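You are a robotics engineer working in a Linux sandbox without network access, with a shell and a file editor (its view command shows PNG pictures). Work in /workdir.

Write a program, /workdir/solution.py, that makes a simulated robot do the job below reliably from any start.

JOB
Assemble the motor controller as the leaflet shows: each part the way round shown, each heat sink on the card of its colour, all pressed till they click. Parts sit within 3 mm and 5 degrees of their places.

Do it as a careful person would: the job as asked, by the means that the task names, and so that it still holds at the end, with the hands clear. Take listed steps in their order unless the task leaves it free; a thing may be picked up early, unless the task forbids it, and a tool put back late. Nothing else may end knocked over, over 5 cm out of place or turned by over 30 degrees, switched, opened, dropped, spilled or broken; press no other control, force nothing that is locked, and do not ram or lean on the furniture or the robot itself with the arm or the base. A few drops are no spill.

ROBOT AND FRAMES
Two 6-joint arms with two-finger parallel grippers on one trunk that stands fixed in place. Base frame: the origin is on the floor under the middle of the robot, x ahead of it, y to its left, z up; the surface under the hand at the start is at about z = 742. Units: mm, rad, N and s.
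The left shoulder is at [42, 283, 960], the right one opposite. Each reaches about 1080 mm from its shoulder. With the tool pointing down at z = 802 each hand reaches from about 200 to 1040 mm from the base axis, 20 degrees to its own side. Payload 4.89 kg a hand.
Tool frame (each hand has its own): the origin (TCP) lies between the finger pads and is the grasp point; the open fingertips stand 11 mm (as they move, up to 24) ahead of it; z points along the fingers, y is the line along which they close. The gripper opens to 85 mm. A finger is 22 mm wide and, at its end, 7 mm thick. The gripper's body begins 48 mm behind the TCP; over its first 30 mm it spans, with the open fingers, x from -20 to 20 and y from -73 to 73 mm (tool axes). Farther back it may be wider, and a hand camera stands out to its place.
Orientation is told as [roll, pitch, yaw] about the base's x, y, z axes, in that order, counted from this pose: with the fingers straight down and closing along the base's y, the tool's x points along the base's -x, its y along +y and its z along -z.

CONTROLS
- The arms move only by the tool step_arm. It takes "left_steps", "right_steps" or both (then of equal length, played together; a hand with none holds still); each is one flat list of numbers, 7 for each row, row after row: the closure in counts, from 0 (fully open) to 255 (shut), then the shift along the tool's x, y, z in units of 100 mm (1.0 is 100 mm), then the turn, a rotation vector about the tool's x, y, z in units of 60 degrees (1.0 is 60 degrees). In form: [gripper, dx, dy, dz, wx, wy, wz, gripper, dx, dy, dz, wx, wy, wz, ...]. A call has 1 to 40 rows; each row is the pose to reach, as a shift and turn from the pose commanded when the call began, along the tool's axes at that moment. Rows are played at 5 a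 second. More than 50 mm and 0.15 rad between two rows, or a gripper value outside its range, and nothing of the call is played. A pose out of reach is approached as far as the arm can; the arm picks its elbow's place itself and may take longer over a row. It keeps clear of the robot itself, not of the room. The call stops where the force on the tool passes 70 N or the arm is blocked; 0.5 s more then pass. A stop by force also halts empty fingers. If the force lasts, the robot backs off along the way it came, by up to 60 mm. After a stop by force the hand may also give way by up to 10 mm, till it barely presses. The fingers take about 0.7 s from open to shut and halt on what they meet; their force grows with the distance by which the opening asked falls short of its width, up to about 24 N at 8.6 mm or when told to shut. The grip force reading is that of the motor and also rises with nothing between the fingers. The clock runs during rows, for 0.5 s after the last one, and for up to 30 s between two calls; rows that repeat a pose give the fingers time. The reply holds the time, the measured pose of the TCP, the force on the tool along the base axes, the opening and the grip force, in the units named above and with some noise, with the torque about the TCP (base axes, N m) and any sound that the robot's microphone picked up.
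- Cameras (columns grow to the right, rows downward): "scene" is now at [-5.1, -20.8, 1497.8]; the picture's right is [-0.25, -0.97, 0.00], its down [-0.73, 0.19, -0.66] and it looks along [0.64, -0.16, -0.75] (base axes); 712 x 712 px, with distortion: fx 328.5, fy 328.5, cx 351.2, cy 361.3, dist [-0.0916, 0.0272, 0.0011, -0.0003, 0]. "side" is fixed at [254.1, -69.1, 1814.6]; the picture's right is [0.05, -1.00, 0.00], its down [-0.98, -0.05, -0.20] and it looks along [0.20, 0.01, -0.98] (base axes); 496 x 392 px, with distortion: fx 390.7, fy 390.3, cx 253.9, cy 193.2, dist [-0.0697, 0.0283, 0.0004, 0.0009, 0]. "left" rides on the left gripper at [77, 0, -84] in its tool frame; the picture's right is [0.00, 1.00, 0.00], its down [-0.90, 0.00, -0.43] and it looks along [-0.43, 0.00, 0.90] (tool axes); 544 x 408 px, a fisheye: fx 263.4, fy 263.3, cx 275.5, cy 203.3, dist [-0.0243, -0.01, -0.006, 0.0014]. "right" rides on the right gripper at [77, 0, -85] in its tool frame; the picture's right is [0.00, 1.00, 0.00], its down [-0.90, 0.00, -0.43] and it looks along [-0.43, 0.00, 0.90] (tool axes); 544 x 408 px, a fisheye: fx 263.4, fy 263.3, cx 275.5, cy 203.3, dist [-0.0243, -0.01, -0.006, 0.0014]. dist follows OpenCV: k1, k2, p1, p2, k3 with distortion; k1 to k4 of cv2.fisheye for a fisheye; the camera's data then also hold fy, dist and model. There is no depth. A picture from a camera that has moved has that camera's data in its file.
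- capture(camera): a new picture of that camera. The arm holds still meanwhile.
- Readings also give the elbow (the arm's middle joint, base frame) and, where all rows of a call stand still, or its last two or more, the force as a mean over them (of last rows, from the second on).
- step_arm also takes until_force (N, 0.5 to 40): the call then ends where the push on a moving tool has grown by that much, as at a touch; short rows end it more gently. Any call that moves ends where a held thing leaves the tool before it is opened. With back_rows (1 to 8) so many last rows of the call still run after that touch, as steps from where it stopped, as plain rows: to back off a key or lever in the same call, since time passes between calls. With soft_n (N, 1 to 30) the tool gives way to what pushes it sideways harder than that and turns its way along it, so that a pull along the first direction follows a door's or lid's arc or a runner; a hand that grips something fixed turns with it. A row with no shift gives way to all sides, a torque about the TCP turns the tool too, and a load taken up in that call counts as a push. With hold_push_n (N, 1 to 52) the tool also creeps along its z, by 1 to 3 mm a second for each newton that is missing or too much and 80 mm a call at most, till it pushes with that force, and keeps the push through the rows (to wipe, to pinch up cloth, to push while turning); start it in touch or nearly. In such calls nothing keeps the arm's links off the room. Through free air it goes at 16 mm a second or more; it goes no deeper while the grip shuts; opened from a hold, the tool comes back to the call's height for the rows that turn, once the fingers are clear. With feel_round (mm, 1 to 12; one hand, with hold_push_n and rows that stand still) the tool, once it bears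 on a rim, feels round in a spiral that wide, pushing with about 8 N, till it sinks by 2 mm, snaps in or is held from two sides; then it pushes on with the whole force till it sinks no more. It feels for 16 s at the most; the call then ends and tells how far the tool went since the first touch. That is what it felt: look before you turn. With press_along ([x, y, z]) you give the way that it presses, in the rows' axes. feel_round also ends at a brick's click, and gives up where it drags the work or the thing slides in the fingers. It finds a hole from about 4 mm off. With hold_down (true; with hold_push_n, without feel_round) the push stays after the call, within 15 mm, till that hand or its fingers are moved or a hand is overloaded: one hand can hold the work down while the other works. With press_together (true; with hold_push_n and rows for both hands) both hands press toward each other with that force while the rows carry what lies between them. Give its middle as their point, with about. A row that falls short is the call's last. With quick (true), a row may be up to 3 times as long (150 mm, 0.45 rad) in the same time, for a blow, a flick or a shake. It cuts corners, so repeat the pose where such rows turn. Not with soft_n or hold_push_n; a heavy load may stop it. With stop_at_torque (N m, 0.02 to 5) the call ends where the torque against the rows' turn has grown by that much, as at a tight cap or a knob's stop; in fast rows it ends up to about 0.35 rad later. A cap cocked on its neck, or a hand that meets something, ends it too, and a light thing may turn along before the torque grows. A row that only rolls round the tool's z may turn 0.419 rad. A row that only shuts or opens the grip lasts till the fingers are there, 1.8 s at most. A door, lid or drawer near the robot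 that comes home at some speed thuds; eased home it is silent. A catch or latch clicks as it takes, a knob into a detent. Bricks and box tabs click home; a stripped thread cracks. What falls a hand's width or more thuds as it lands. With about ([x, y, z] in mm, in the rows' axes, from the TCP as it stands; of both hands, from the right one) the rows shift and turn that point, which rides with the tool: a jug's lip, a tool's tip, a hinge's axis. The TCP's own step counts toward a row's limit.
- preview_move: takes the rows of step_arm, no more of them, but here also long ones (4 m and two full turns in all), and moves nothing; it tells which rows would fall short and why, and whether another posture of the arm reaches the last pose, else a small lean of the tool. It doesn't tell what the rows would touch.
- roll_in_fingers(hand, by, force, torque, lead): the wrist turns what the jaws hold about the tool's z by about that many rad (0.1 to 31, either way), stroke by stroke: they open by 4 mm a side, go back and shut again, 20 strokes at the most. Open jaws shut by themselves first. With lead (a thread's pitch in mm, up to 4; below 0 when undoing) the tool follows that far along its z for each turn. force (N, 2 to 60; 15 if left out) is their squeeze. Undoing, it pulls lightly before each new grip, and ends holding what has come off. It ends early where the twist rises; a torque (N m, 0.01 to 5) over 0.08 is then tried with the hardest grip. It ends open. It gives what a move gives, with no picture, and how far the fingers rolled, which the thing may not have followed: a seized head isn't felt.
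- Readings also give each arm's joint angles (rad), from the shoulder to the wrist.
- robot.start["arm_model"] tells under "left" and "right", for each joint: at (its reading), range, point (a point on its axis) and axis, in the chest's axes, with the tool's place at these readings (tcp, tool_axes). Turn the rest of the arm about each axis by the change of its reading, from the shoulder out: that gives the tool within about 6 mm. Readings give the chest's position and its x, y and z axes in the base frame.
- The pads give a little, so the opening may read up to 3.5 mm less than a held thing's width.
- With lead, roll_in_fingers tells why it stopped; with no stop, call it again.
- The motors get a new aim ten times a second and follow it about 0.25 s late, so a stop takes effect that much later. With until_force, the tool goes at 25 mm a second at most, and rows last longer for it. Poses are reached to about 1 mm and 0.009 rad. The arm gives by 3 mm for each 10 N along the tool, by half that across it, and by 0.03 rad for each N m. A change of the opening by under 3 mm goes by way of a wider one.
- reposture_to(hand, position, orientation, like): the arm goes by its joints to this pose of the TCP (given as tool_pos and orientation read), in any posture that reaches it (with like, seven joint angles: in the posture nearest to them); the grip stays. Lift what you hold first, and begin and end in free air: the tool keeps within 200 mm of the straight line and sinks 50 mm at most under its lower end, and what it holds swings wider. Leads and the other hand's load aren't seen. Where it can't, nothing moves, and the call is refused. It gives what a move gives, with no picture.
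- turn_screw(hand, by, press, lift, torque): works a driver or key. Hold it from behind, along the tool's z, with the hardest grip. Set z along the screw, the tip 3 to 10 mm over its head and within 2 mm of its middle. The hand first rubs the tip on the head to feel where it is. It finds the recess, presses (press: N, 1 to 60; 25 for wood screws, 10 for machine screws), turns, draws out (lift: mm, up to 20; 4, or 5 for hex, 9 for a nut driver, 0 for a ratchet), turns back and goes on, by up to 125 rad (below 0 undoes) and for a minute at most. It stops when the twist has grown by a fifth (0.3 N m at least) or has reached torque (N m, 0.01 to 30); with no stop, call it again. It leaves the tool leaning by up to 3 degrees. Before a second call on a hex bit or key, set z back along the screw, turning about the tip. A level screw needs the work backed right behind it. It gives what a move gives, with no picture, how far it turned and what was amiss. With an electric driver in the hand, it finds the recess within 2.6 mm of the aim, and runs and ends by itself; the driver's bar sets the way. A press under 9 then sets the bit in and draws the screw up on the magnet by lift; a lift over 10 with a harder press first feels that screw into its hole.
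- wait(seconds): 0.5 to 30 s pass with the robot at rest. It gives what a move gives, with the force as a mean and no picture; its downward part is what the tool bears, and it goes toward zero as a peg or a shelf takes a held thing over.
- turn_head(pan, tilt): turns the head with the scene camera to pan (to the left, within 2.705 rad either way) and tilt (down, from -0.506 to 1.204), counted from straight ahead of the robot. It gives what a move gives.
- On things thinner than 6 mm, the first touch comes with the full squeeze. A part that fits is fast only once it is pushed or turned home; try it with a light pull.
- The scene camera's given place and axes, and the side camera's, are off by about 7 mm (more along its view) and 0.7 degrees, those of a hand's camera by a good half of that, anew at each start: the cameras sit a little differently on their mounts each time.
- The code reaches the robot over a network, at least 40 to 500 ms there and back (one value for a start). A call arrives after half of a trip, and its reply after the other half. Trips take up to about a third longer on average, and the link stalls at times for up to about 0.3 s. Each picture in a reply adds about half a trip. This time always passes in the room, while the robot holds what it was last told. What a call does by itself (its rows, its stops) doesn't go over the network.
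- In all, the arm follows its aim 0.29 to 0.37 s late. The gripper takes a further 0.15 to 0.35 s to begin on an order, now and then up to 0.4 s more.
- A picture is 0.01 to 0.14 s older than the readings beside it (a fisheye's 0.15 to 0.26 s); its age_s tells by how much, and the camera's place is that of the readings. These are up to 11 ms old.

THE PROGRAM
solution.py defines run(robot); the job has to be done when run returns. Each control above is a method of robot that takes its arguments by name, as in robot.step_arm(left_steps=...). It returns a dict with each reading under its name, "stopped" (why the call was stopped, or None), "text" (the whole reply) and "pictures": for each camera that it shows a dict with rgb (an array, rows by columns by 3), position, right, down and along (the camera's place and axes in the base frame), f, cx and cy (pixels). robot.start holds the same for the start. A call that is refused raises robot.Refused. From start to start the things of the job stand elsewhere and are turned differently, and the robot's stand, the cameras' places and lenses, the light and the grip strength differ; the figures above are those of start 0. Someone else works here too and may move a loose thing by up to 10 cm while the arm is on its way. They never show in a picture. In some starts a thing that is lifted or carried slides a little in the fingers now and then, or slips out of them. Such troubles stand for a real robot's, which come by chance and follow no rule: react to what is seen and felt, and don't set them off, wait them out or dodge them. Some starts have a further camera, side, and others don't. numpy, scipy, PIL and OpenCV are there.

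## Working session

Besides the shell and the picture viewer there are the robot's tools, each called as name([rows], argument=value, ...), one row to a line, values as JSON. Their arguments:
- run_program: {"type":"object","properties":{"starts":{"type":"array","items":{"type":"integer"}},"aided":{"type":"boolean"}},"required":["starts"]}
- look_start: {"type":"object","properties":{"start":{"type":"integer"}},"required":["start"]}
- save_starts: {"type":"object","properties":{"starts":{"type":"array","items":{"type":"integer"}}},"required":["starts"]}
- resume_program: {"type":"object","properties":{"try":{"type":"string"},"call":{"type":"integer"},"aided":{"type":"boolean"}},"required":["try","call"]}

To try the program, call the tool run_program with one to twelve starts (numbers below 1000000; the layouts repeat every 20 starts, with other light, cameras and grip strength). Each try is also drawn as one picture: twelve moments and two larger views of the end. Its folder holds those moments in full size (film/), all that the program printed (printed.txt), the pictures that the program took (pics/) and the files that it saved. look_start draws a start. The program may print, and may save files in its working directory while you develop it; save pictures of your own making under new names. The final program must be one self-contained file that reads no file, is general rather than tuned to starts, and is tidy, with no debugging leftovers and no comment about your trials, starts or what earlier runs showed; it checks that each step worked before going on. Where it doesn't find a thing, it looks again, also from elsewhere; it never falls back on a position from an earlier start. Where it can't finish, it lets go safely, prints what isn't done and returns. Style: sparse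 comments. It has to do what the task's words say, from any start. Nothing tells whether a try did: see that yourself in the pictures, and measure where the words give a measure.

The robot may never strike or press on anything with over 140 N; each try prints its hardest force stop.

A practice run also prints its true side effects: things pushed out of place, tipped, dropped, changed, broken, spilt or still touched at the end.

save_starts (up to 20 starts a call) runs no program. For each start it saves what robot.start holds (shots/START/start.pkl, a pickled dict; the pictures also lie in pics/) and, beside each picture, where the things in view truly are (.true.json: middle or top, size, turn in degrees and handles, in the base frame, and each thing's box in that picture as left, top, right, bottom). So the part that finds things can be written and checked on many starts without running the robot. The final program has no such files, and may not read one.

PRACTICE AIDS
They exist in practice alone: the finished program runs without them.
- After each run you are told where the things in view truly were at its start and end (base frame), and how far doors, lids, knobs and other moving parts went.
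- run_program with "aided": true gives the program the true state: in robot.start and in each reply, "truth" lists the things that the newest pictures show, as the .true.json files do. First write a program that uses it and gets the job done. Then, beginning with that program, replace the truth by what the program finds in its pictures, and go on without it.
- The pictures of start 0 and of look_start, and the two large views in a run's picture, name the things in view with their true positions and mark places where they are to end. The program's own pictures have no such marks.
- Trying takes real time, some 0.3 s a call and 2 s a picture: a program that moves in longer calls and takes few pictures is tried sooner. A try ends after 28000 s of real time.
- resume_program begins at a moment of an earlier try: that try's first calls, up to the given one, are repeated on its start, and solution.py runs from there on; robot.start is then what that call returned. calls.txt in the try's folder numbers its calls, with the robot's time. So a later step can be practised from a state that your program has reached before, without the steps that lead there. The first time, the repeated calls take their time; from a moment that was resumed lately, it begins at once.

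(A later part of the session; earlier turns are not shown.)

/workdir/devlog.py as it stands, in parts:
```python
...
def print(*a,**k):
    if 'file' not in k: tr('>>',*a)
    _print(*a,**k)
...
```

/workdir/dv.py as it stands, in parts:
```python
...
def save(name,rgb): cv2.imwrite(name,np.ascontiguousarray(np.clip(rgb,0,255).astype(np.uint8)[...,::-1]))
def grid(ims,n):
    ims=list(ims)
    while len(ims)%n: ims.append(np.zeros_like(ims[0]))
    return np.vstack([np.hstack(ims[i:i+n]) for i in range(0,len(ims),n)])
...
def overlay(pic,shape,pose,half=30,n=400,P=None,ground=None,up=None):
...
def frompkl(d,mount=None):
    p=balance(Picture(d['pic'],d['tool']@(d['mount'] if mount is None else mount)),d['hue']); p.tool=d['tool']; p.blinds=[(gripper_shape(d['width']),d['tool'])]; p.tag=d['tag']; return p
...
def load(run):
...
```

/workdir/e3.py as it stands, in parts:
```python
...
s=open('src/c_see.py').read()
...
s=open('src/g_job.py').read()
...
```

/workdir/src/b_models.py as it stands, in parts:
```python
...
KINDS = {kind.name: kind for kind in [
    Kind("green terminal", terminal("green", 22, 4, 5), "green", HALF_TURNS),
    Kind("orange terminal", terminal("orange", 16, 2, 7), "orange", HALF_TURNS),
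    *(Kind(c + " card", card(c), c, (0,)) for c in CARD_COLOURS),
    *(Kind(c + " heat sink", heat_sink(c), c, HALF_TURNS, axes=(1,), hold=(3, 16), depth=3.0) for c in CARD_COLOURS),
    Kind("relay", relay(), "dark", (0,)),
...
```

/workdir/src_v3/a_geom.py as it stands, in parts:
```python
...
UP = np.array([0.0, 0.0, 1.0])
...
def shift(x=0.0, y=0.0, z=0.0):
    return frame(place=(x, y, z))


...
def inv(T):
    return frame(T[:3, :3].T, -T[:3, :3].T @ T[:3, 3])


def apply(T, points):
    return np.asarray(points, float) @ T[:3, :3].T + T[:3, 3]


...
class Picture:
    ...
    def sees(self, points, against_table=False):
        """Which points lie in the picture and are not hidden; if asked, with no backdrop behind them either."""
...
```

run_program(starts=[35,12,33,62,67,65], aided=true)

```text
start 35: the program ran to its end; ended at 1185 s after 520 calls; force stops 0; side effects: none; picture: runs/035_start35/film.png
truly, at the start (base frame, mm): red driver card middle [803.0, 137.0, 750.0], turned 112.0 degrees; red heat sink middle [446.0, -142.0, 750.0], turned 5.0 degrees; purple driver card middle [679.0, 5.0, 750.0], turned 145.0 degrees; purple heat sink middle [575.0, -4.0, 750.0], turned 67.0 degrees; blue driver card middle [547.0, 79.0, 750.0], turned -152.0 degrees; blue heat sink middle [734.0, 82.0, 750.0], turned 63.0 degrees; green terminal block middle [614.0, -381.0, 752.0], turned 57.0 degrees; green terminal block middle [652.0, -447.0, 752.0], turned -6.0 degrees; green terminal block middle [537.0, -162.0, 752.0], turned 40.0 degrees; orange terminal block middle [713.0, -447.0, 752.0], turned -95.0 degrees; black relay middle [571.0, -111.0, 756.0], turned -163.0 degrees; black relay middle [833.0, -180.0, 756.0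], turned 4.0 degrees; black relay middle [639.0, -545.0, 756.0], turned 25.0 degrees; red blade fuse middle [710.0, -332.0, 748.0], turned -2.0 degrees; yellow blade fuse middle [802.0, -513.0, 744.0], turned -143.0 degrees; processor module middle [898.0, 66.0, 749.0], turned -134.0 degrees
truly, at the end (base frame, mm): red driver card middle [677.0, -110.0, 772.0], turned -90.0 degrees; red heat sink middle [677.0, -110.0, 784.0], turned 90.0 degrees; purple driver card middle [677.0, -158.0, 772.0], turned -90.0 degrees; purple heat sink middle [677.0, -158.0, 784.0], turned 90.0 degrees; blue driver card middle [677.0, -206.0, 772.0], turned -90.0 degrees; blue heat sink middle [677.0, -206.0, 784.0], turned 90.0 degrees; green terminal block middle [723.0, -158.0, 775.0], turned -91.0 degrees; green terminal block middle [723.0, -206.0, 775.0], turned -90.0 degrees; green terminal block middle [723.0, -110.0, 775.0], turned 90.0 degrees; orange terminal block middle [723.0, -276.0, 775.0], turned -90.0 degrees; black relay middle [613.0, -254.0, 779.0], turned -90.0 degrees; black relay middle [649.0, -254.0, 779.0], turned -90.0 degrees; black relay middle [685.0, -254.0, 779.0], turned -90.0 degrees; red blade fuse middle [685.0, -298.0, 775.0], turned 90.0 degrees; yellow blade fuse middle [653.0, -298.0, 775.0], turned -90.0 degrees; processor module middle [615.0, -111.0, 775.0], turned -89.0 degrees
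TROUBLE the fingers missed the yellow fuse
All 19 parts have clicked in.

start 12: the program ran to its end; ended at 920 s after 427 calls; force stops 0; side effects: none; picture: runs/035_start12/film.png
truly, at the start (base frame, mm): red driver card middle [757.0, -111.0, 750.0], turned 127.0 degrees; red heat sink middle [686.0, 30.0, 750.0], turned 146.0 degrees; purple driver card middle [672.0, 146.0, 750.0], turned -104.0 degrees; purple heat sink middle [463.0, -127.0, 750.0], turned 0.0 degrees; blue driver card middle [491.0, 70.0, 750.0], turned -21.0 degrees; blue heat sink middle [565.0, 44.0, 750.0], turned 10.0 degrees; green terminal block middle [586.0, -400.0, 752.0], turned -48.0 degrees; green terminal block middle [546.0, -447.0, 752.0], turned -60.0 degrees; green terminal block middle [558.0, -298.0, 752.0], turned 53.0 degrees; orange terminal block middle [613.0, -340.0, 752.0], turned 132.0 degrees; black relay middle [695.0, -403.0, 756.0], turned 164.0 degrees; black relay middle [651.0, -356.0, 756.0], turned 94.0 degrees; black relay middle [440.0, -310.0, 756.0], turned 74.0 degrees; red blade fuse middle [516.0, -190.0, 744.0], turned -110.0 degrees; yellow blade fuse middle [777.0, -214.0, 744.0], turned 44.0 degrees; processor module middle [724.0, -270.0, 749.0], turned -143.0 degrees
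truly, at the end (base frame, mm): red driver card middle [627.0, -60.0, 772.0], turned -90.0 degrees; red heat sink middle [627.0, -60.0, 784.0], turned 90.0 degrees; purple driver card middle [627.0, -108.0, 772.0], turned -89.0 degrees; purple heat sink middle [627.0, -108.0, 784.0], turned -90.0 degrees; blue driver card middle [627.0, -156.0, 772.0], turned -89.0 degrees; blue heat sink middle [627.0, -156.0, 784.0], turned 91.0 degrees; green terminal block middle [673.0, -156.0, 775.0], turned -90.0 degrees; green terminal block middle [673.0, -108.0, 775.0], turned -90.0 degrees; green terminal block middle [673.0, -60.0, 775.0], turned 90.0 degrees; orange terminal block middle [673.0, -226.0, 775.0], turned 89.0 degrees; black relay middle [635.0, -204.0, 779.0], turned -90.0 degrees; black relay middle [599.0, -204.0, 779.0], turned -90.0 degrees; black relay middle [563.0, -204.0, 779.0], turned -90.0 degrees; red blade fuse middle [635.0, -247.0, 775.0], turned 90.0 degrees; yellow blade fuse middle [603.0, -248.0, 775.0], turned 90.0 degrees; processor module middle [565.0, -61.0, 775.0], turned -89.0 degrees
All 19 parts have clicked in.

start 33: the program ran to its end; ended at 927 s after 435 calls; force stops 0; side effects: none; picture: runs/035_start33/film.png
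truly, at the start (base frame, mm): red driver card middle [340.0, -11.0, 750.0], turned -69.0 degrees; red heat sink middle [664.0, 76.0, 750.0], turned 1.0 degrees; purple driver card middle [488.0, -243.0, 750.0], turned -166.0 degrees; purple heat sink middle [507.0, -13.0, 750.0], turned 81.0 degrees; blue driver card middle [780.0, 134.0, 750.0], turned -137.0 degrees; blue heat sink middle [705.0, 29.0, 750.0], turned -125.0 degrees; green terminal block middle [544.0, -407.0, 752.0], turned 89.0 degrees; green terminal block middle [750.0, -99.0, 752.0], turned -82.0 degrees; green terminal block middle [754.0, -535.0, 752.0], turned -54.0 degrees; orange terminal block middle [381.0, -253.0, 752.0], turned -177.0 degrees; black relay middle [492.0, -107.0, 756.0], turned 111.0 degrees; black relay middle [672.0, -389.0, 756.0], turned 137.0 degrees; black relay middle [429.0, -277.0, 756.0], turned 151.0 degrees; red blade fuse middle [694.0, -338.0, 746.0], turned 178.0 degrees; yellow blade fuse middle [735.0, -211.0, 744.0], turned 22.0 degrees; processor module middle [628.0, 149.0, 749.0], turned 8.0 degrees
truly, at the end (base frame, mm): red driver card middle [627.0, -110.0, 772.0], turned -90.0 degrees; red heat sink middle [627.0, -110.0, 784.0], turned 90.0 degrees; purple driver card middle [627.0, -158.0, 772.0], turned -90.0 degrees; purple heat sink middle [627.0, -158.0, 784.0], turned 90.0 degrees; blue driver card middle [627.0, -206.0, 772.0], turned -90.0 degrees; blue heat sink middle [627.0, -206.0, 784.0], turned -89.0 degrees; green terminal block middle [673.0, -206.0, 775.0], turned 90.0 degrees; green terminal block middle [673.0, -110.0, 775.0], turned -90.0 degrees; green terminal block middle [673.0, -158.0, 775.0], turned -90.0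 degrees; orange terminal block middle [673.0, -276.0, 775.0], turned -90.0 degrees; black relay middle [635.0, -253.0, 779.0], turned -89.0 degrees; black relay middle [564.0, -254.0, 779.0], turned -90.0 degrees; black relay middle [599.0, -254.0, 779.0], turned -90.0 degrees; red blade fuse middle [635.0, -298.0, 775.0], turned 90.0 degrees; yellow blade fuse middle [603.0, -298.0, 776.0], turned 90.0 degrees; processor module middle [565.0, -111.0, 775.0], turned -90.0 degrees
TROUBLE stopped on the way: stopped in row 1 (right hand): the held thing left the tool; the commanded pose 
All 19 parts have clicked in.

start 62: the program ran to its end; ended at 1226 s after 500 calls; force stops 0; side effects: none; picture: runs/035_start62/film.png
truly, at the start (base frame, mm): red driver card middle [535.0, -128.0, 750.0], turned -165.0 degrees; red heat sink middle [454.0, 64.0, 750.0], turned -61.0 degrees; purple driver card middle [755.0, 200.0, 750.0], turned 129.0 degrees; purple heat sink middle [635.0, 48.0, 750.0], turned -99.0 degrees; blue driver card middle [682.0, 112.0, 750.0], turned 61.0 degrees; blue heat sink middle [684.0, 29.0, 750.0], turned -145.0 degrees; green terminal block middle [509.0, -62.0, 752.0], turned -130.0 degrees; green terminal block middle [434.0, -194.0, 752.0], turned 0.0 degrees; green terminal block middle [735.0, -396.0, 752.0], turned -98.0 degrees; orange terminal block middle [560.0, -452.0, 752.0], turned 160.0 degrees; black relay middle [401.0, -365.0, 756.0], turned -1.0 degrees; black relay middle [796.0, -234.0, 756.0], turned -17.0 degrees; black relay middle [897.0, -399.0, 756.0], turned -49.0 degrees; red blade fuse middle [885.0, -474.0, 744.0], turned -54.0 degrees; yellow blade fuse middle [662.0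, -285.0, 746.0], turned -4.0 degrees; processor module middle [560.0, 188.0, 749.0], turned 164.0 degrees
truly, at the end (base frame, mm): red driver card middle [677.0, -60.0, 772.0], turned -90.0 degrees; red heat sink middle [677.0, -60.0, 784.0], turned -90.0 degrees; purple driver card middle [677.0, -108.0, 772.0], turned -90.0 degrees; purple heat sink middle [677.0, -108.0, 784.0], turned -90.0 degrees; blue driver card middle [677.0, -156.0, 772.0], turned -90.0 degrees; blue heat sink middle [677.0, -156.0, 784.0], turned -90.0 degrees; green terminal block middle [723.0, -108.0, 775.0], turned -90.0 degrees; green terminal block middle [723.0, -60.0, 775.0], turned -90.0 degrees; green terminal block middle [723.0, -156.0, 775.0], turned -89.0 degrees; orange terminal block middle [723.0, -226.0, 775.0], turned 89.0 degrees; black relay middle [685.0, -204.0, 779.0], turned -90.0 degrees; black relay middle [649.0, -204.0, 779.0], turned -89.0 degrees; black relay middle [613.0, -204.0, 779.0], turned -90.0 degrees; red blade fuse middle [685.0, -248.0, 776.0], turned 90.0 degrees; yellow blade fuse middle [653.0, -248.0, 776.0], turned 90.0 degrees; processor module middle [615.0, -61.0, 775.0], turned -90.0 degrees
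TROUBLE the orange terminal is not where it was seen
TROUBLE stopped on the way: stopped in row 8 (right hand): the held thing left the tool; the commanded pose 
TROUBLE the fingers missed the purple card
TROUBLE the fingers missed the red fuse
All 19 parts have clicked in.

start 67: the program ran to its end; ended at 949 s after 463 calls; force stops 0; side effects: none; picture: runs/035_start67/film.png
truly, at the start (base frame, mm): red driver card middle [792.0, -208.0, 750.0], turned -22.0 degrees; red heat sink middle [629.0, 76.0, 750.0], turned 4.0 degrees; purple driver card middle [614.0, 179.0, 750.0], turned 76.0 degrees; purple heat sink middle [375.0, -16.0, 750.0], turned 123.0 degrees; blue driver card middle [814.0, 97.0, 750.0], turned 27.0 degrees; blue heat sink middle [497.0, -7.0, 750.0], turned -105.0 degrees; green terminal block middle [833.0, -96.0, 752.0], turned -160.0 degrees; green terminal block middle [455.0, -239.0, 752.0], turned 6.0 degrees; green terminal block middle [486.0, -118.0, 752.0], turned -103.0 degrees; orange terminal block middle [703.0, -432.0, 752.0], turned 66.0 degrees; black relay middle [651.0, -359.0, 756.0], turned 60.0 degrees; black relay middle [602.0, -336.0, 756.0], turned -136.0 degrees; black relay middle [433.0, -345.0, 756.0], turned -69.0 degrees; red blade fuse middle [857.0, -243.0, 744.0], turned -121.0 degrees; yellow blade fuse middle [670.0, -432.0, 744.0], turned -76.0 degrees; processor module middle [797.0, -28.0, 749.0], turned -171.0 degrees
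truly, at the end (base frame, mm): red driver card middle [677.0, -60.0, 772.0], turned -90.0 degrees; red heat sink middle [677.0, -60.0, 784.0], turned 90.0 degrees; purple driver card middle [677.0, -108.0, 772.0], turned -90.0 degrees; purple heat sink middle [677.0, -108.0, 784.0], turned 90.0 degrees; blue driver card middle [677.0, -156.0, 773.0], turned -90.0 degrees; blue heat sink middle [677.0, -156.0, 784.0], turned -90.0 degrees; green terminal block middle [723.0, -156.0, 775.0], turned -90.0 degrees; green terminal block middle [723.0, -60.0, 775.0], turned 90.0 degrees; green terminal block middle [723.0, -108.0, 775.0], turned -91.0 degrees; orange terminal block middle [723.0, -226.0, 775.0], turned 90.0 degrees; black relay middle [613.0, -204.0, 779.0], turned -90.0 degrees; black relay middle [649.0, -204.0, 779.0], turned -90.0 degrees; black relay middle [685.0, -204.0, 779.0], turned -90.0 degrees; red blade fuse middle [685.0, -248.0, 776.0], turned 90.0 degrees; yellow blade fuse middle [653.0, -248.0, 775.0], turned 90.0 degrees; processor module middle [615.0, -61.0, 774.0], turned -91.0 degrees
All 19 parts have clicked in.

start 65: the program ran to its end; ended at 1119 s after 471 calls; force stops 0; side effects: none; picture: runs/035_start65/film.png
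truly, at the start (base frame, mm): red driver card middle [711.0, 82.0, 750.0], turned 175.0 degrees; red heat sink middle [719.0, 14.0, 750.0], turned -28.0 degrees; purple driver card middle [422.0, -88.0, 750.0], turned 117.0 degrees; purple heat sink middle [427.0, -206.0, 750.0], turned -93.0 degrees; blue driver card middle [770.0, -149.0, 750.0], turned 40.0 degrees; blue heat sink middle [533.0, 130.0, 750.0], turned -68.0 degrees; green terminal block middle [467.0, -21.0, 752.0], turned 146.0 degrees; green terminal block middle [744.0, -522.0, 752.0], turned -134.0 degrees; green terminal block middle [402.0, -332.0, 752.0], turned -136.0 degrees; orange terminal block middle [531.0, -349.0, 752.0], turned -10.0 degrees; black relay middle [580.0, -371.0, 756.0], turned -16.0 degrees; black relay middle [737.0, -209.0, 756.0], turned -15.0 degrees; black relay middle [650.0, -447.0, 756.0], turned 91.0 degrees; red blade fuse middle [785.0, -262.0, 744.0], turned -154.0 degrees; yellow blade fuse middle [364.0, -223.0, 744.0], turned -135.0 degrees; processor module middle [490.0, -98.0, 749.0], turned 156.0 degrees
truly, at the end (base frame, mm): red driver card middle [627.0, -60.0, 772.0], turned -90.0 degrees; red heat sink middle [627.0, -60.0, 784.0], turned -90.0 degrees; purple driver card middle [627.0, -108.0, 773.0], turned -90.0 degrees; purple heat sink middle [627.0, -107.0, 784.0], turned -90.0 degrees; blue driver card middle [627.0, -156.0, 772.0], turned -90.0 degrees; blue heat sink middle [627.0, -156.0, 784.0], turned -89.0 degrees; green terminal block middle [673.0, -108.0, 775.0], turned 90.0 degrees; green terminal block middle [673.0, -156.0, 775.0], turned -90.0 degrees; green terminal block middle [673.0, -60.0, 775.0], turned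 -90.0 degrees; orange terminal block middle [673.0, -226.0, 775.0], turned 90.0 degrees; black relay middle [635.0, -204.0, 779.0], turned -90.0 degrees; black relay middle [599.0, -204.0, 779.0], turned -90.0 degrees; black relay middle [563.0, -204.0, 779.0], turned -90.0 degrees; red blade fuse middle [635.0, -248.0, 775.0], turned 90.0 degrees; yellow blade fuse middle [603.0, -248.0, 776.0], turned 90.0 degrees; processor module middle [565.0, -61.0, 774.0], turned -90.0 degrees
TROUBLE the blue card is not where it was seen
TROUBLE the display is not where it was seen
All 19 parts have clicked in.
```

```bash
cd /workdir && grep -H "pop\|press_home\|SHORT" runs/035_*/trace.txt | sed 's/  */ /g' | cut -c1-170; for s in 35 12 33 62 67 65; do echo $s $(grep -o snap runs/035_start$s/trace.txt | wc -l) $(tail -1 runs/035_start$s/trace.txt); done; grep -h -A12 "===== red heat" runs/035_start12/trace.txt | sed 's/  */ /g' | cut -c1-170; ls runs/035_start12 runs/035_start12/film
```

```text
runs/035_start62/trace.txt: 188 #76 [ 722.3 -156. 800.7] F [-1.1 -0.8 1.1] w 26.0 pop 
runs/035_start67/trace.txt: 159 #61 [ 724.1 -108.4 798.8] F [-0.7 -0.7 0.3] w 25.8 pop 
35 19 1185 #520 end cpu 247
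12 19 920 #427 end cpu 160
33 19 927 #435 end cpu 178
62 20 1226 #500 end cpu 290
67 20 949 #463 end cpu 154
65 19 1118 #471 end cpu 214
 347 #157 ===== red heat sink (-90, 12, 10.5) cpu 75 334
 347 #157 plan [687.4 28.6 750.2] fit 0.94 e 0.50 d 316 up 1.00 yaw 145 right direct sc 1.73 w 20 lean 0/0 tip [0. 0. 8.5]
 350 #160 pic 21 approach right 
 350 #160 plan [686.2 29.4 750.2] fit 1.00 e 0.88 d 197 up 1.00 yaw 146 right direct sc 1.73 w 20 lean 0/0 tip [0. 0. 8.5]
 358 #163 reach [686.2 29.4 810.8] err [-0.3 -0.3 -0. ] [ 0.1 -0.1 0.1]
 361 #164 unti=5 [686. 29.2 774.8] F [ 0.4 0.4 -0.1] w 33.3 
 362 #165 picked w 19.5
 368 #169 pic 22 insert right 
 368 #169 grip moved [-0.9 -0.1 -0.1] [-0.2 0.2 0.2] q 0.87
 372 #172 reach [626.8 -60.8 813.1] err [ 0.3 -0.5 -0.1] [ 0.2 0.1 -0.2]
 374 #173 unti=4 [626.9 -60.1 808.3] F [ 0.3 2.9 -1. ] w 19.5 snap touch 
 376 #174 hold=14 [627.1 -60. 807.2] F [-3.1 0.9 13.7] w 19.5 
 380 #177 board q 0.71
runs/035_start12:
calls.txt
film
film.png
log.pkl
pics
printed.txt
solution.py
trace.txt

runs/035_start12/film:
00_0s.png
01_26s.png
02_88s.png
03_114s.png
04_167s.png
05_208s.png
06_291s.png
07_364s.png
08_509s.png
09_642s.png
10_840s.png
11_920s.png
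```

View /workdir/runs/035_start62/film.png

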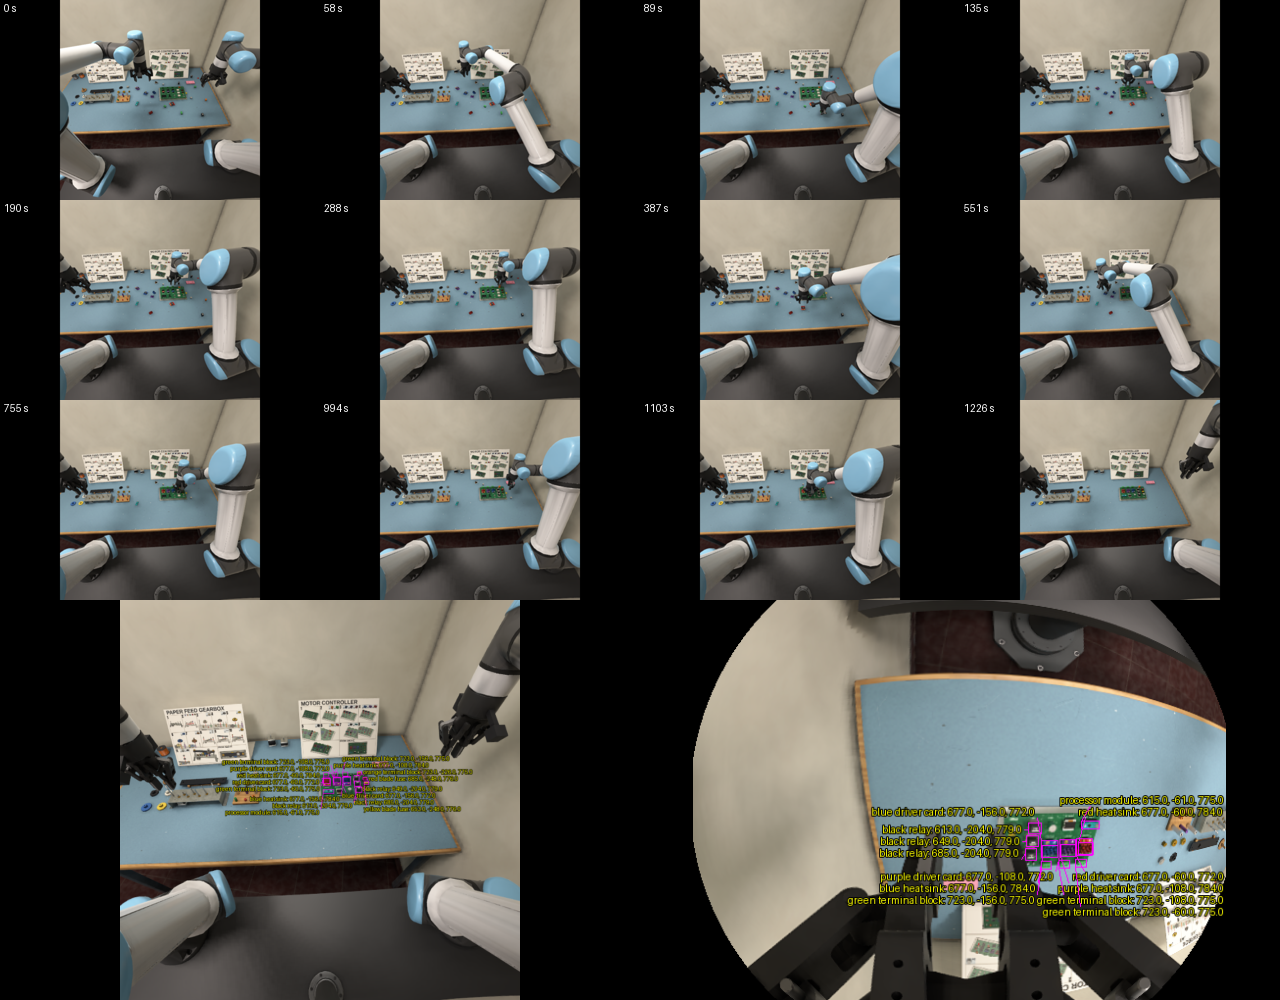

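```bash
cd /workdir && grep -B8 -A6 "pop" runs/035_start62/trace.txt | sed 's/  */ /g' | cut -c1-170; echo; grep -B8 -A6 "pop" runs/035_start67/trace.txt | sed 's/  */ /g' | cut -c1-170; ls *.png | head -80; cat dv.py; ls runs/035_start62/pics | tail -5
```

```text
 168 #65 reach [ 735. -396. 813.8] err [-0.2 0.2 -0.1] [-0.1 -0.4 0.2]
 171 #66 unti=5 [ 734.6 -395.9 778. ] F [ 0.4 -0.3 0. ] w 34.8 
 172 #67 picked w 21.9
 178 #71 pic 14 insert right 
 178 #71 grip moved [-0.3 -0. 0.4] [ 0.3 0.7 -0.1] q 0.65
 180 #72 reach [ 722. -156.1 812.1] err [-0.2 -0.4 0.2] [-0.3 0.1 -0.2]
 182 #73 unti=4 [ 722.3 -156.1 800.9] F [ 0.6 -1.3 -2.4] w 21.9 snap touch 
 184 #74 hold=14 [ 722.2 -156. 800.8] F [-4.5 -1.3 14.7] w 21.9 
 188 #76 [ 722.3 -156. 800.7] F [-1.1 -0.8 1.1] w 26.0 pop 
 189 #77 board q 0.77
 198 #81 unti=6 [ 722.3 -155.8 809.7] F [ 0.2 -0.1 1. ] w 0.1 snap touch 
 199 #82 ===== orange terminal (76, 58, 1) cpu 53 326
 199 #82 plan [717.3 331.4 752.8] fit 0.64 e 0.50 d 316 up 1.00 yaw -5 left table [495.5 -29.5] up 1.00 sc 2.55 w 16 lean 7/7 tip [-0. 2.8 15.9]
 210 #85 pic 15 calibrate left 
 214 #87 pic 16 calibrate left 

 138 #48 reach [ 486.1 -118. 813.3] err [ 0.1 0.4 -0.2] [ 0.1 0.1 -0.2]
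 140 #49 unti=5 [ 487.2 -117.8 776.2] F [ 0.2 0.4 -1. ] w 34.6 
 142 #50 picked w 21.9
 147 #54 pic 13 insert right 
 147 #54 grip moved [-0.2 0.2 0.2] [ 0.1 0.6 -0. ] q 0.66
 152 #57 reach [ 723.8 -108. 810.1] err [ 0.1 -0.4 1. ] [-0.5 -0.1 -0.1]
 154 #58 unti=4 [ 724. -108.4 799.9] F [-0.9 0.5 -0.2] w 21.9 touch 
 156 #59 hold=14 [ 723.9 -108.3 799. ] F [-5.5 1.9 12.2] w 21.9 snap 
 159 #61 [ 724.1 -108.4 798.8] F [-0.7 -0.7 0.3] w 25.8 pop 
 160 #62 board q 0.78
 169 #66 unti=6 [ 723.3 -106.4 809.5] F [-0.9 -0.7 0.4] w 0.0 snap touch 
 170 #67 ===== green terminal (6, 58, 1) cpu 52 319
 170 #67 plan [832.4 -95.6 752.3] fit 0.87 e 0.50 d 258 up 1.00 yaw 30 right direct sc 1.93 w 22 lean 0/0 tip [ 0. 0. 11.5]
 172 #69 pic 14 approach right 
 172 #69 plan [833.1 -96. 752.3] fit 1.00 e 0.83 d 200 up 1.00 yaw 20 right direct sc 1.94 w 22 lean 0/0 tip [ 0. -0. 11.5]
o1.png
v.png
import glob,pickle,sys,json,time
import numpy as np, cv2
np.set_printoptions(precision=2,suppress=True,linewidth=200)
for f in sorted(glob.glob('/workdir/src/[a-y]_*.py')): exec(compile(open(f).read(),f,'exec'))
def save(name,rgb): cv2.imwrite(name,np.ascontiguousarray(np.clip(rgb,0,255).astype(np.uint8)[...,::-1]))
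def grid(ims,n):
    ims=list(ims)
    while len(ims)%n: ims.append(np.zeros_like(ims[0]))
    return np.vstack([np.hstack(ims[i:i+n]) for i in range(0,len(ims),n)])
def reading(r,h): return frame(Rotation.from_euler('xyz',r[h+'_orientation']).as_matrix()@TOOL_DOWN,r[h+'_tool_pos'])
MOUNT=frame(Rotation.from_matrix(np.array([[0,1,0],[-.9026,0,-.4305],[-.4305,0,.9026]]).T).as_matrix(),[77,0,-85])
X0={'right':np.array([1.533,-3.507,5.814,-6.691e-3,-3.24e-3,-2.363e-3]),'left':np.array([-1.496,-0.52,1.836,3.219e-3,-0.553e-3,2.236e-3])}
def logpic(d,X=X0):
    h=d['hand']; return Picture(d['pic'],reading(d['last'],h)@MOUNT@twist(X[h]))
def overlay(pic,shape,pose,half=30,n=400,P=None,ground=None,up=None):
    P=apply(pose,shape.centre) if P is None else P
    d=unit(P-pic.eye); up=-pic.pose[:3,1]*-1 if up is None else up
    ex=unit(np.cross(d,up)); ey=np.cross(d,ex); s=2*half/n
    j,i=np.meshgrid(np.arange(n)-(n-1)/2,np.arange(n)-(n-1)/2)
    im=np.clip(pic.sample(pic.project(P+s*(j[...,None]*ex+i[...,None]*ey))),0,255).astype(np.uint8).copy()
    if shape is not None:
        q=apply(pose,shape.outline(pic,pose,ground)[0])-pic.eye
        q=q/(q@d)[:,None]*np.linalg.norm(P-pic.eye)
        for a,b in zip(q@ex/s+(n-1)/2,q@ey/s+(n-1)/2): cv2.circle(im,(int(a*16),int(b*16)),14,(255,0,255) if im[int(np.clip(b,0,n-1)),int(np.clip(a,0,n-1)),1]>120 else (255,255,0),-1,cv2.LINE_AA,4)
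    return im
NM={'green terminal block':'green terminal','orange terminal block':'orange terminal','black relay':'relay','processor module':'processor'}
def nm(n): return NM.get(n,n.replace(' driver','').replace(' blade',''))
def frompkl(d,mount=None):
    p=balance(Picture(d['pic'],d['tool']@(d['mount'] if mount is None else mount)),d['hue']); p.tool=d['tool']; p.blinds=[(gripper_shape(d['width']),d['tool'])]; p.tag=d['tag']; return p
import resource
def rss(): return resource.getrusage(resource.RUSAGE_SELF).ru_maxrss//1024
class Rb:
    def __init__(s,n): s.start=pickle.load(open(f'shots/{n%20}/start.pkl','rb'))
def load(run):
    LOG,X=pickle.load(open(f'runs/{run}/log.pkl','rb'))
    last={d['hand']:d['mount'] for d in LOG}
    for d in LOG: d['mount']=last[d['hand']]
    hs={}
    for d in LOG:
        if d['hand'] not in hs:
            H=[]
            for e in [e for e in LOG if e['hand']==d['hand'] and e['tag']!='insert'][:10]:
                p=Picture(e['pic'],e['tool']@e['mount']); p.blinds=[(gripper_shape(e['width']),e['tool']),(BASE,X['board'])]; H.append(table_hue(p))
            hs[d['hand']]=np.median(H,0)
        d['hue']=hs[d['hand']]
    return LOG,X
def bench_of(X):
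    b=Bench(X['board']); b.bare=np.unpackbits(X['bare'])[:b.bare.size].reshape(b.bare.shape)>0
    for n,pose,eye,fit,dist in X['loose']:
        p=Sighting.__new__(Sighting); p.kind,p.pose,p.eye,p.fit,p.distance,p.edges=KINDS[n],pose,eye,fit,dist,.5; p.score=1e5; p.middle=apply(pose,p.kind.shape.centre); b.loose.append(p)
    b.fitted=[(KINDS[n],f) for n,f in X['fitted']]
    return b
class Fake(Rb):
    class Refused(Exception): pass
    def __init__(s,n,verbose=True):
        Rb.__init__(s,n); s.rep={k:v for k,v in s.start.items() if k!='pictures'}; s.T={h:reading(s.start,h) for h in ('left','right')}; s.verbose=verbose
    def step_arm(s,**k):
        h='left' if 'left_steps' in k else 'right'; r=np.reshape(k[h+'_steps'],(-1,7))[-1]
        T=s.T[h]=s.T[h]@twist(np.r_[r[1:4]*100,r[4:]*np.radians(60)])
        s.rep[h+'_tool_pos']=T[:3,3]; s.rep[h+'_orientation']=Rotation.from_matrix(T[:3,:3]@TOOL_DOWN).as_euler('xyz'); s.rep[h+'_width']=85.1-r[0]/3
        if s.verbose: print(h,len(k[h+'_steps'])//7,T[:3,3],np.degrees(s.rep[h+'_orientation']),rss())
        return dict(s.rep)
    def capture(s,camera): raise SystemExit
    def put(s,arm,T): s.T[arm.side]=arm.aim=arm.pose=T
524_right.png
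533_right.json
533_right.png
544_right.json
544_right.png
```

```bash
cd /workdir && cat > t31.py <<'EOF'
from dv import *
LOG,X=load('035_start12')
ims=[]
B=X['board']
for i,d in enumerate(LOG):
    if d['tag']=='insert' and d['part'] in ('red card','blue card','red heat sink','relay','knob','red fuse','processor'):
        p=frompkl(d)
        ims.append(cv2.resize(np.uint8(np.clip(p.rgb,0,255))[20:330,70:480],None,fx=1.25,fy=1.25,interpolation=cv2.INTER_CUBIC))
print(len(ims))
save('v.png',grid(ims[:9],3))
EOF
python t31.py; ls runs/002_start0 runs/002_start0/pics | head -60; ls -d */
```

```text
10
runs/002_start0:
calls.txt
film
film.png
pics
printed.txt
solution.py

runs/002_start0/pics:
000_left.json
000_left.png
000_right.json
000_right.png
000_scene.json
000_scene.png
000_side.json
000_side.png
004_right.json
004_right.png
006_right.json
006_right.png
008_right.json
008_right.png
011_right.json
011_right.png
013_right.json
013_right.png
015_right.json
015_right.png
018_right.json
018_right.png
020_right.json
020_right.png
022_right.json
022_right.png
025_right.json
025_right.png
028_right.json
028_right.png
031_right.json
031_right.png
033_right.json
033_right.png
036_right.json
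036_right.png
038_right.json
038_right.png
040_right.json
040_right.png
043_right.json
043_right.png
045_right.json
045_right.png
047_right.json
047_right.png
050_right.json
050_right.png
052_right.json
052_right.png
054_right.json
pics/
runs/
shots/
src/
src_v1/
src_v2/
src_v3/
start0/
v/
```

View /workdir/v.png

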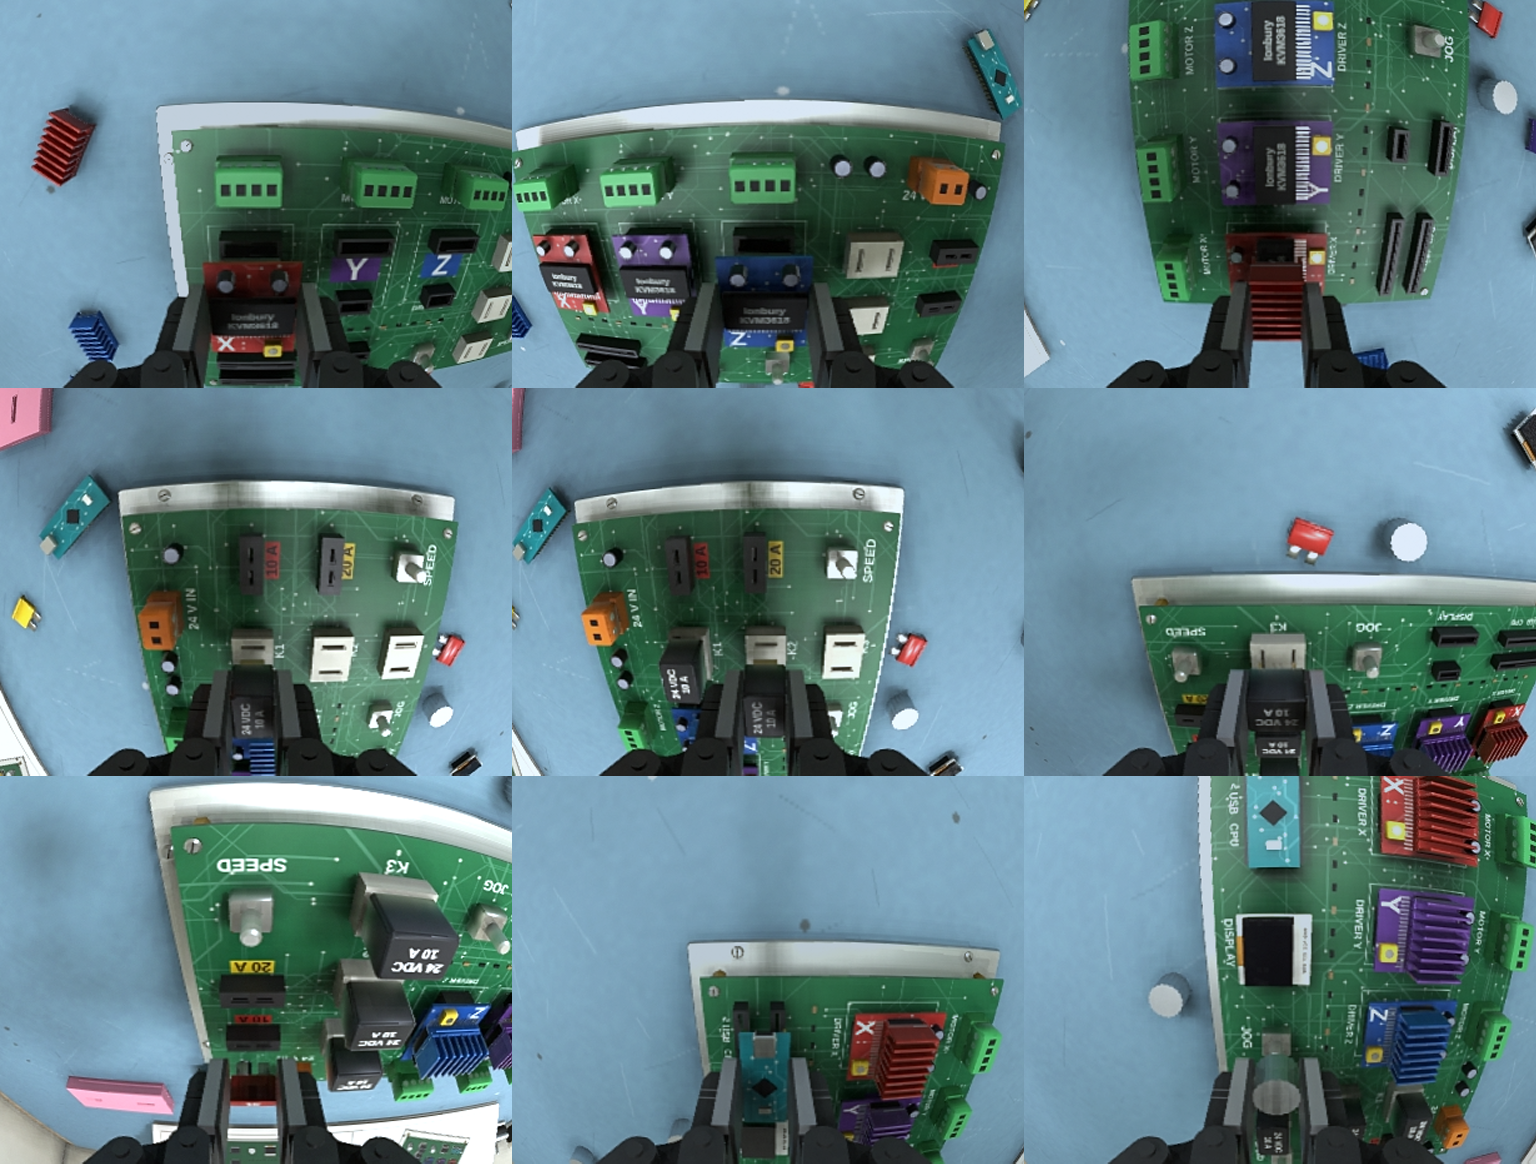

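```bash
cd /workdir && ls v | head -80; ls pics | head
```

```text
a.png
b.png
c.png
m_scene_0.png
m_scene_1.png
```

```bash
cd /workdir && cat > t32.py <<'EOF'
from dv import *
import os
fs=sorted(glob.glob('runs/00[2-4]_start0/pics/*_right.png'))
sc=[]
for f in fs:
    im=cv2.imread(f).astype(int)
    white=((im.min(2)>170)&(np.ptp(im,axis=2)<35)).mean()
    sc.append((white,f))
sc.sort(reverse=True); print(sc[:8])
save('v.png',grid([cv2.resize(cv2.imread(f)[...,::-1],None,fx=1.4,fy=1.4,interpolation=cv2.INTER_CUBIC) for _,f in sc[:4]],2))
EOF
python t32.py
```

```text
[(np.float64(0.4531114835640138), 'runs/002_start0/pics/004_right.png'), (np.float64(0.4516066536908881), 'runs/002_start0/pics/006_right.png'), (np.float64(0.4008073817762399), 'runs/002_start0/pics/008_right.png'), (np.float64(0.388502919550173), 'runs/002_start0/pics/018_right.png'), (np.float64(0.33219795271049596), 'runs/002_start0/pics/015_right.png'), (np.float64(0.3274897275086505), 'runs/002_start0/pics/011_right.png'), (np.float64(0.31536548442906576), 'runs/002_start0/pics/013_right.png'), (np.float64(0.26084919261822376), 'runs/002_start0/pics/020_right.png')]
```

View /workdir/v.png

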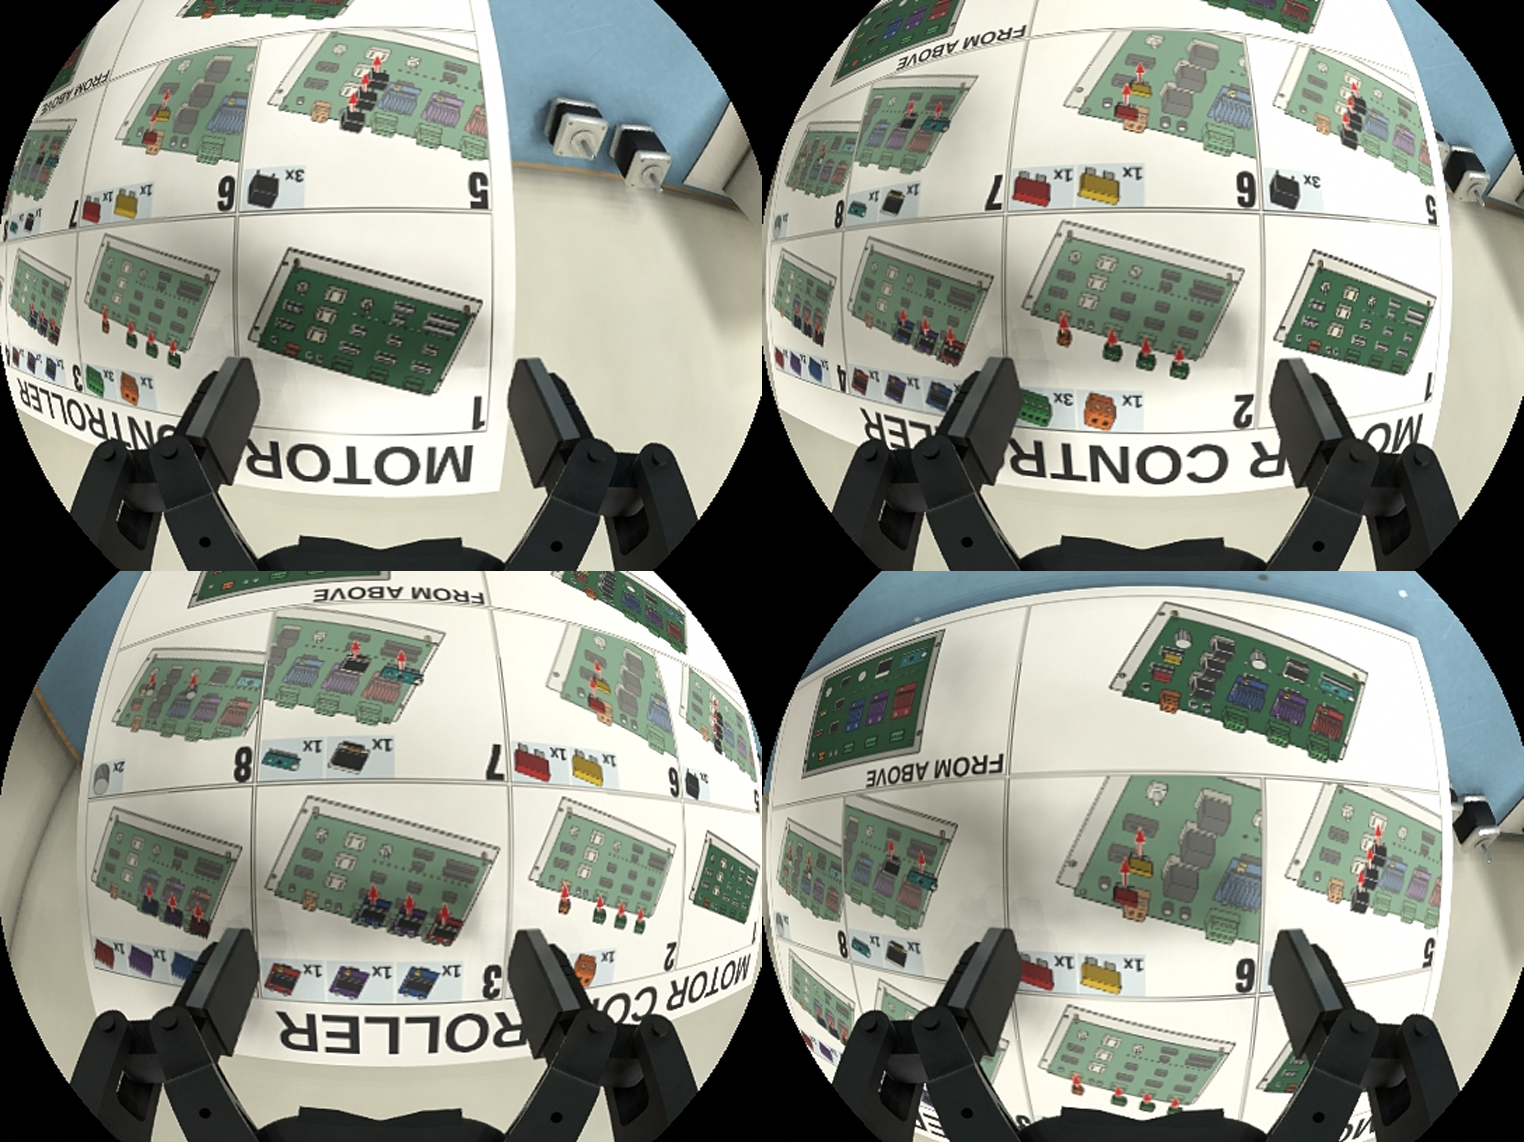

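```bash
cd /workdir && cat > t33.py <<'EOF'
from dv import *
im=cv2.imread('runs/002_start0/pics/006_right.png')[...,::-1]
a=cv2.resize(im[265:315,175:290][::-1,::-1],(1200,520),interpolation=cv2.INTER_CUBIC)
LOG,X=load('035_start12'); B=X['board']; ims=[]
for kind,foot in [(KINDS['green terminal'],(-90,58,1)),(KINDS['green terminal'],(-42,58,1)),(KINDS['orange terminal'],(76,58,1))]:
    P=B@shift(*foot); c=apply(P,kind.shape.centre); best={}
    for d in LOG:
        if (kind.name,foot) not in [(n,tuple(f)) for n,f in d['fitted']]: continue
        p=frompkl(d); s=apply(inv(P),p.eye)-kind.shape.centre; r=np.linalg.norm(s)
        if not p.sees(c[None]+np.array([[0,0,0],[10,10,0],[-10,-10,0]])).all(): continue
        k=s[1]>0; q=abs(s[1])/r**2
        if q>best.get(k,(0,))[0]: best[k]=(q,p,s)
    for k in (True,False):
        if k in best: ims.append(overlay(best[k][1],None,P,22,200,P=c,up=UP)); print(kind.name,k,best[k][2])
        else: ims.append(np.zeros((200,200,3),np.uint8))
save('v.png',np.vstack([a,np.hstack(ims)]))
EOF
python t33.py
```

```text
green terminal True [ 98.49  82.03 122.56]
green terminal False [  20.18 -106.99  121.23]
green terminal True [ 50.49  82.03 122.56]
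green terminal False [ -27.82 -106.99  121.23]
orange terminal True [ -1.72 116.91 150.81]
orange terminal False [ 59.99 -75.79 124.4 ]
```

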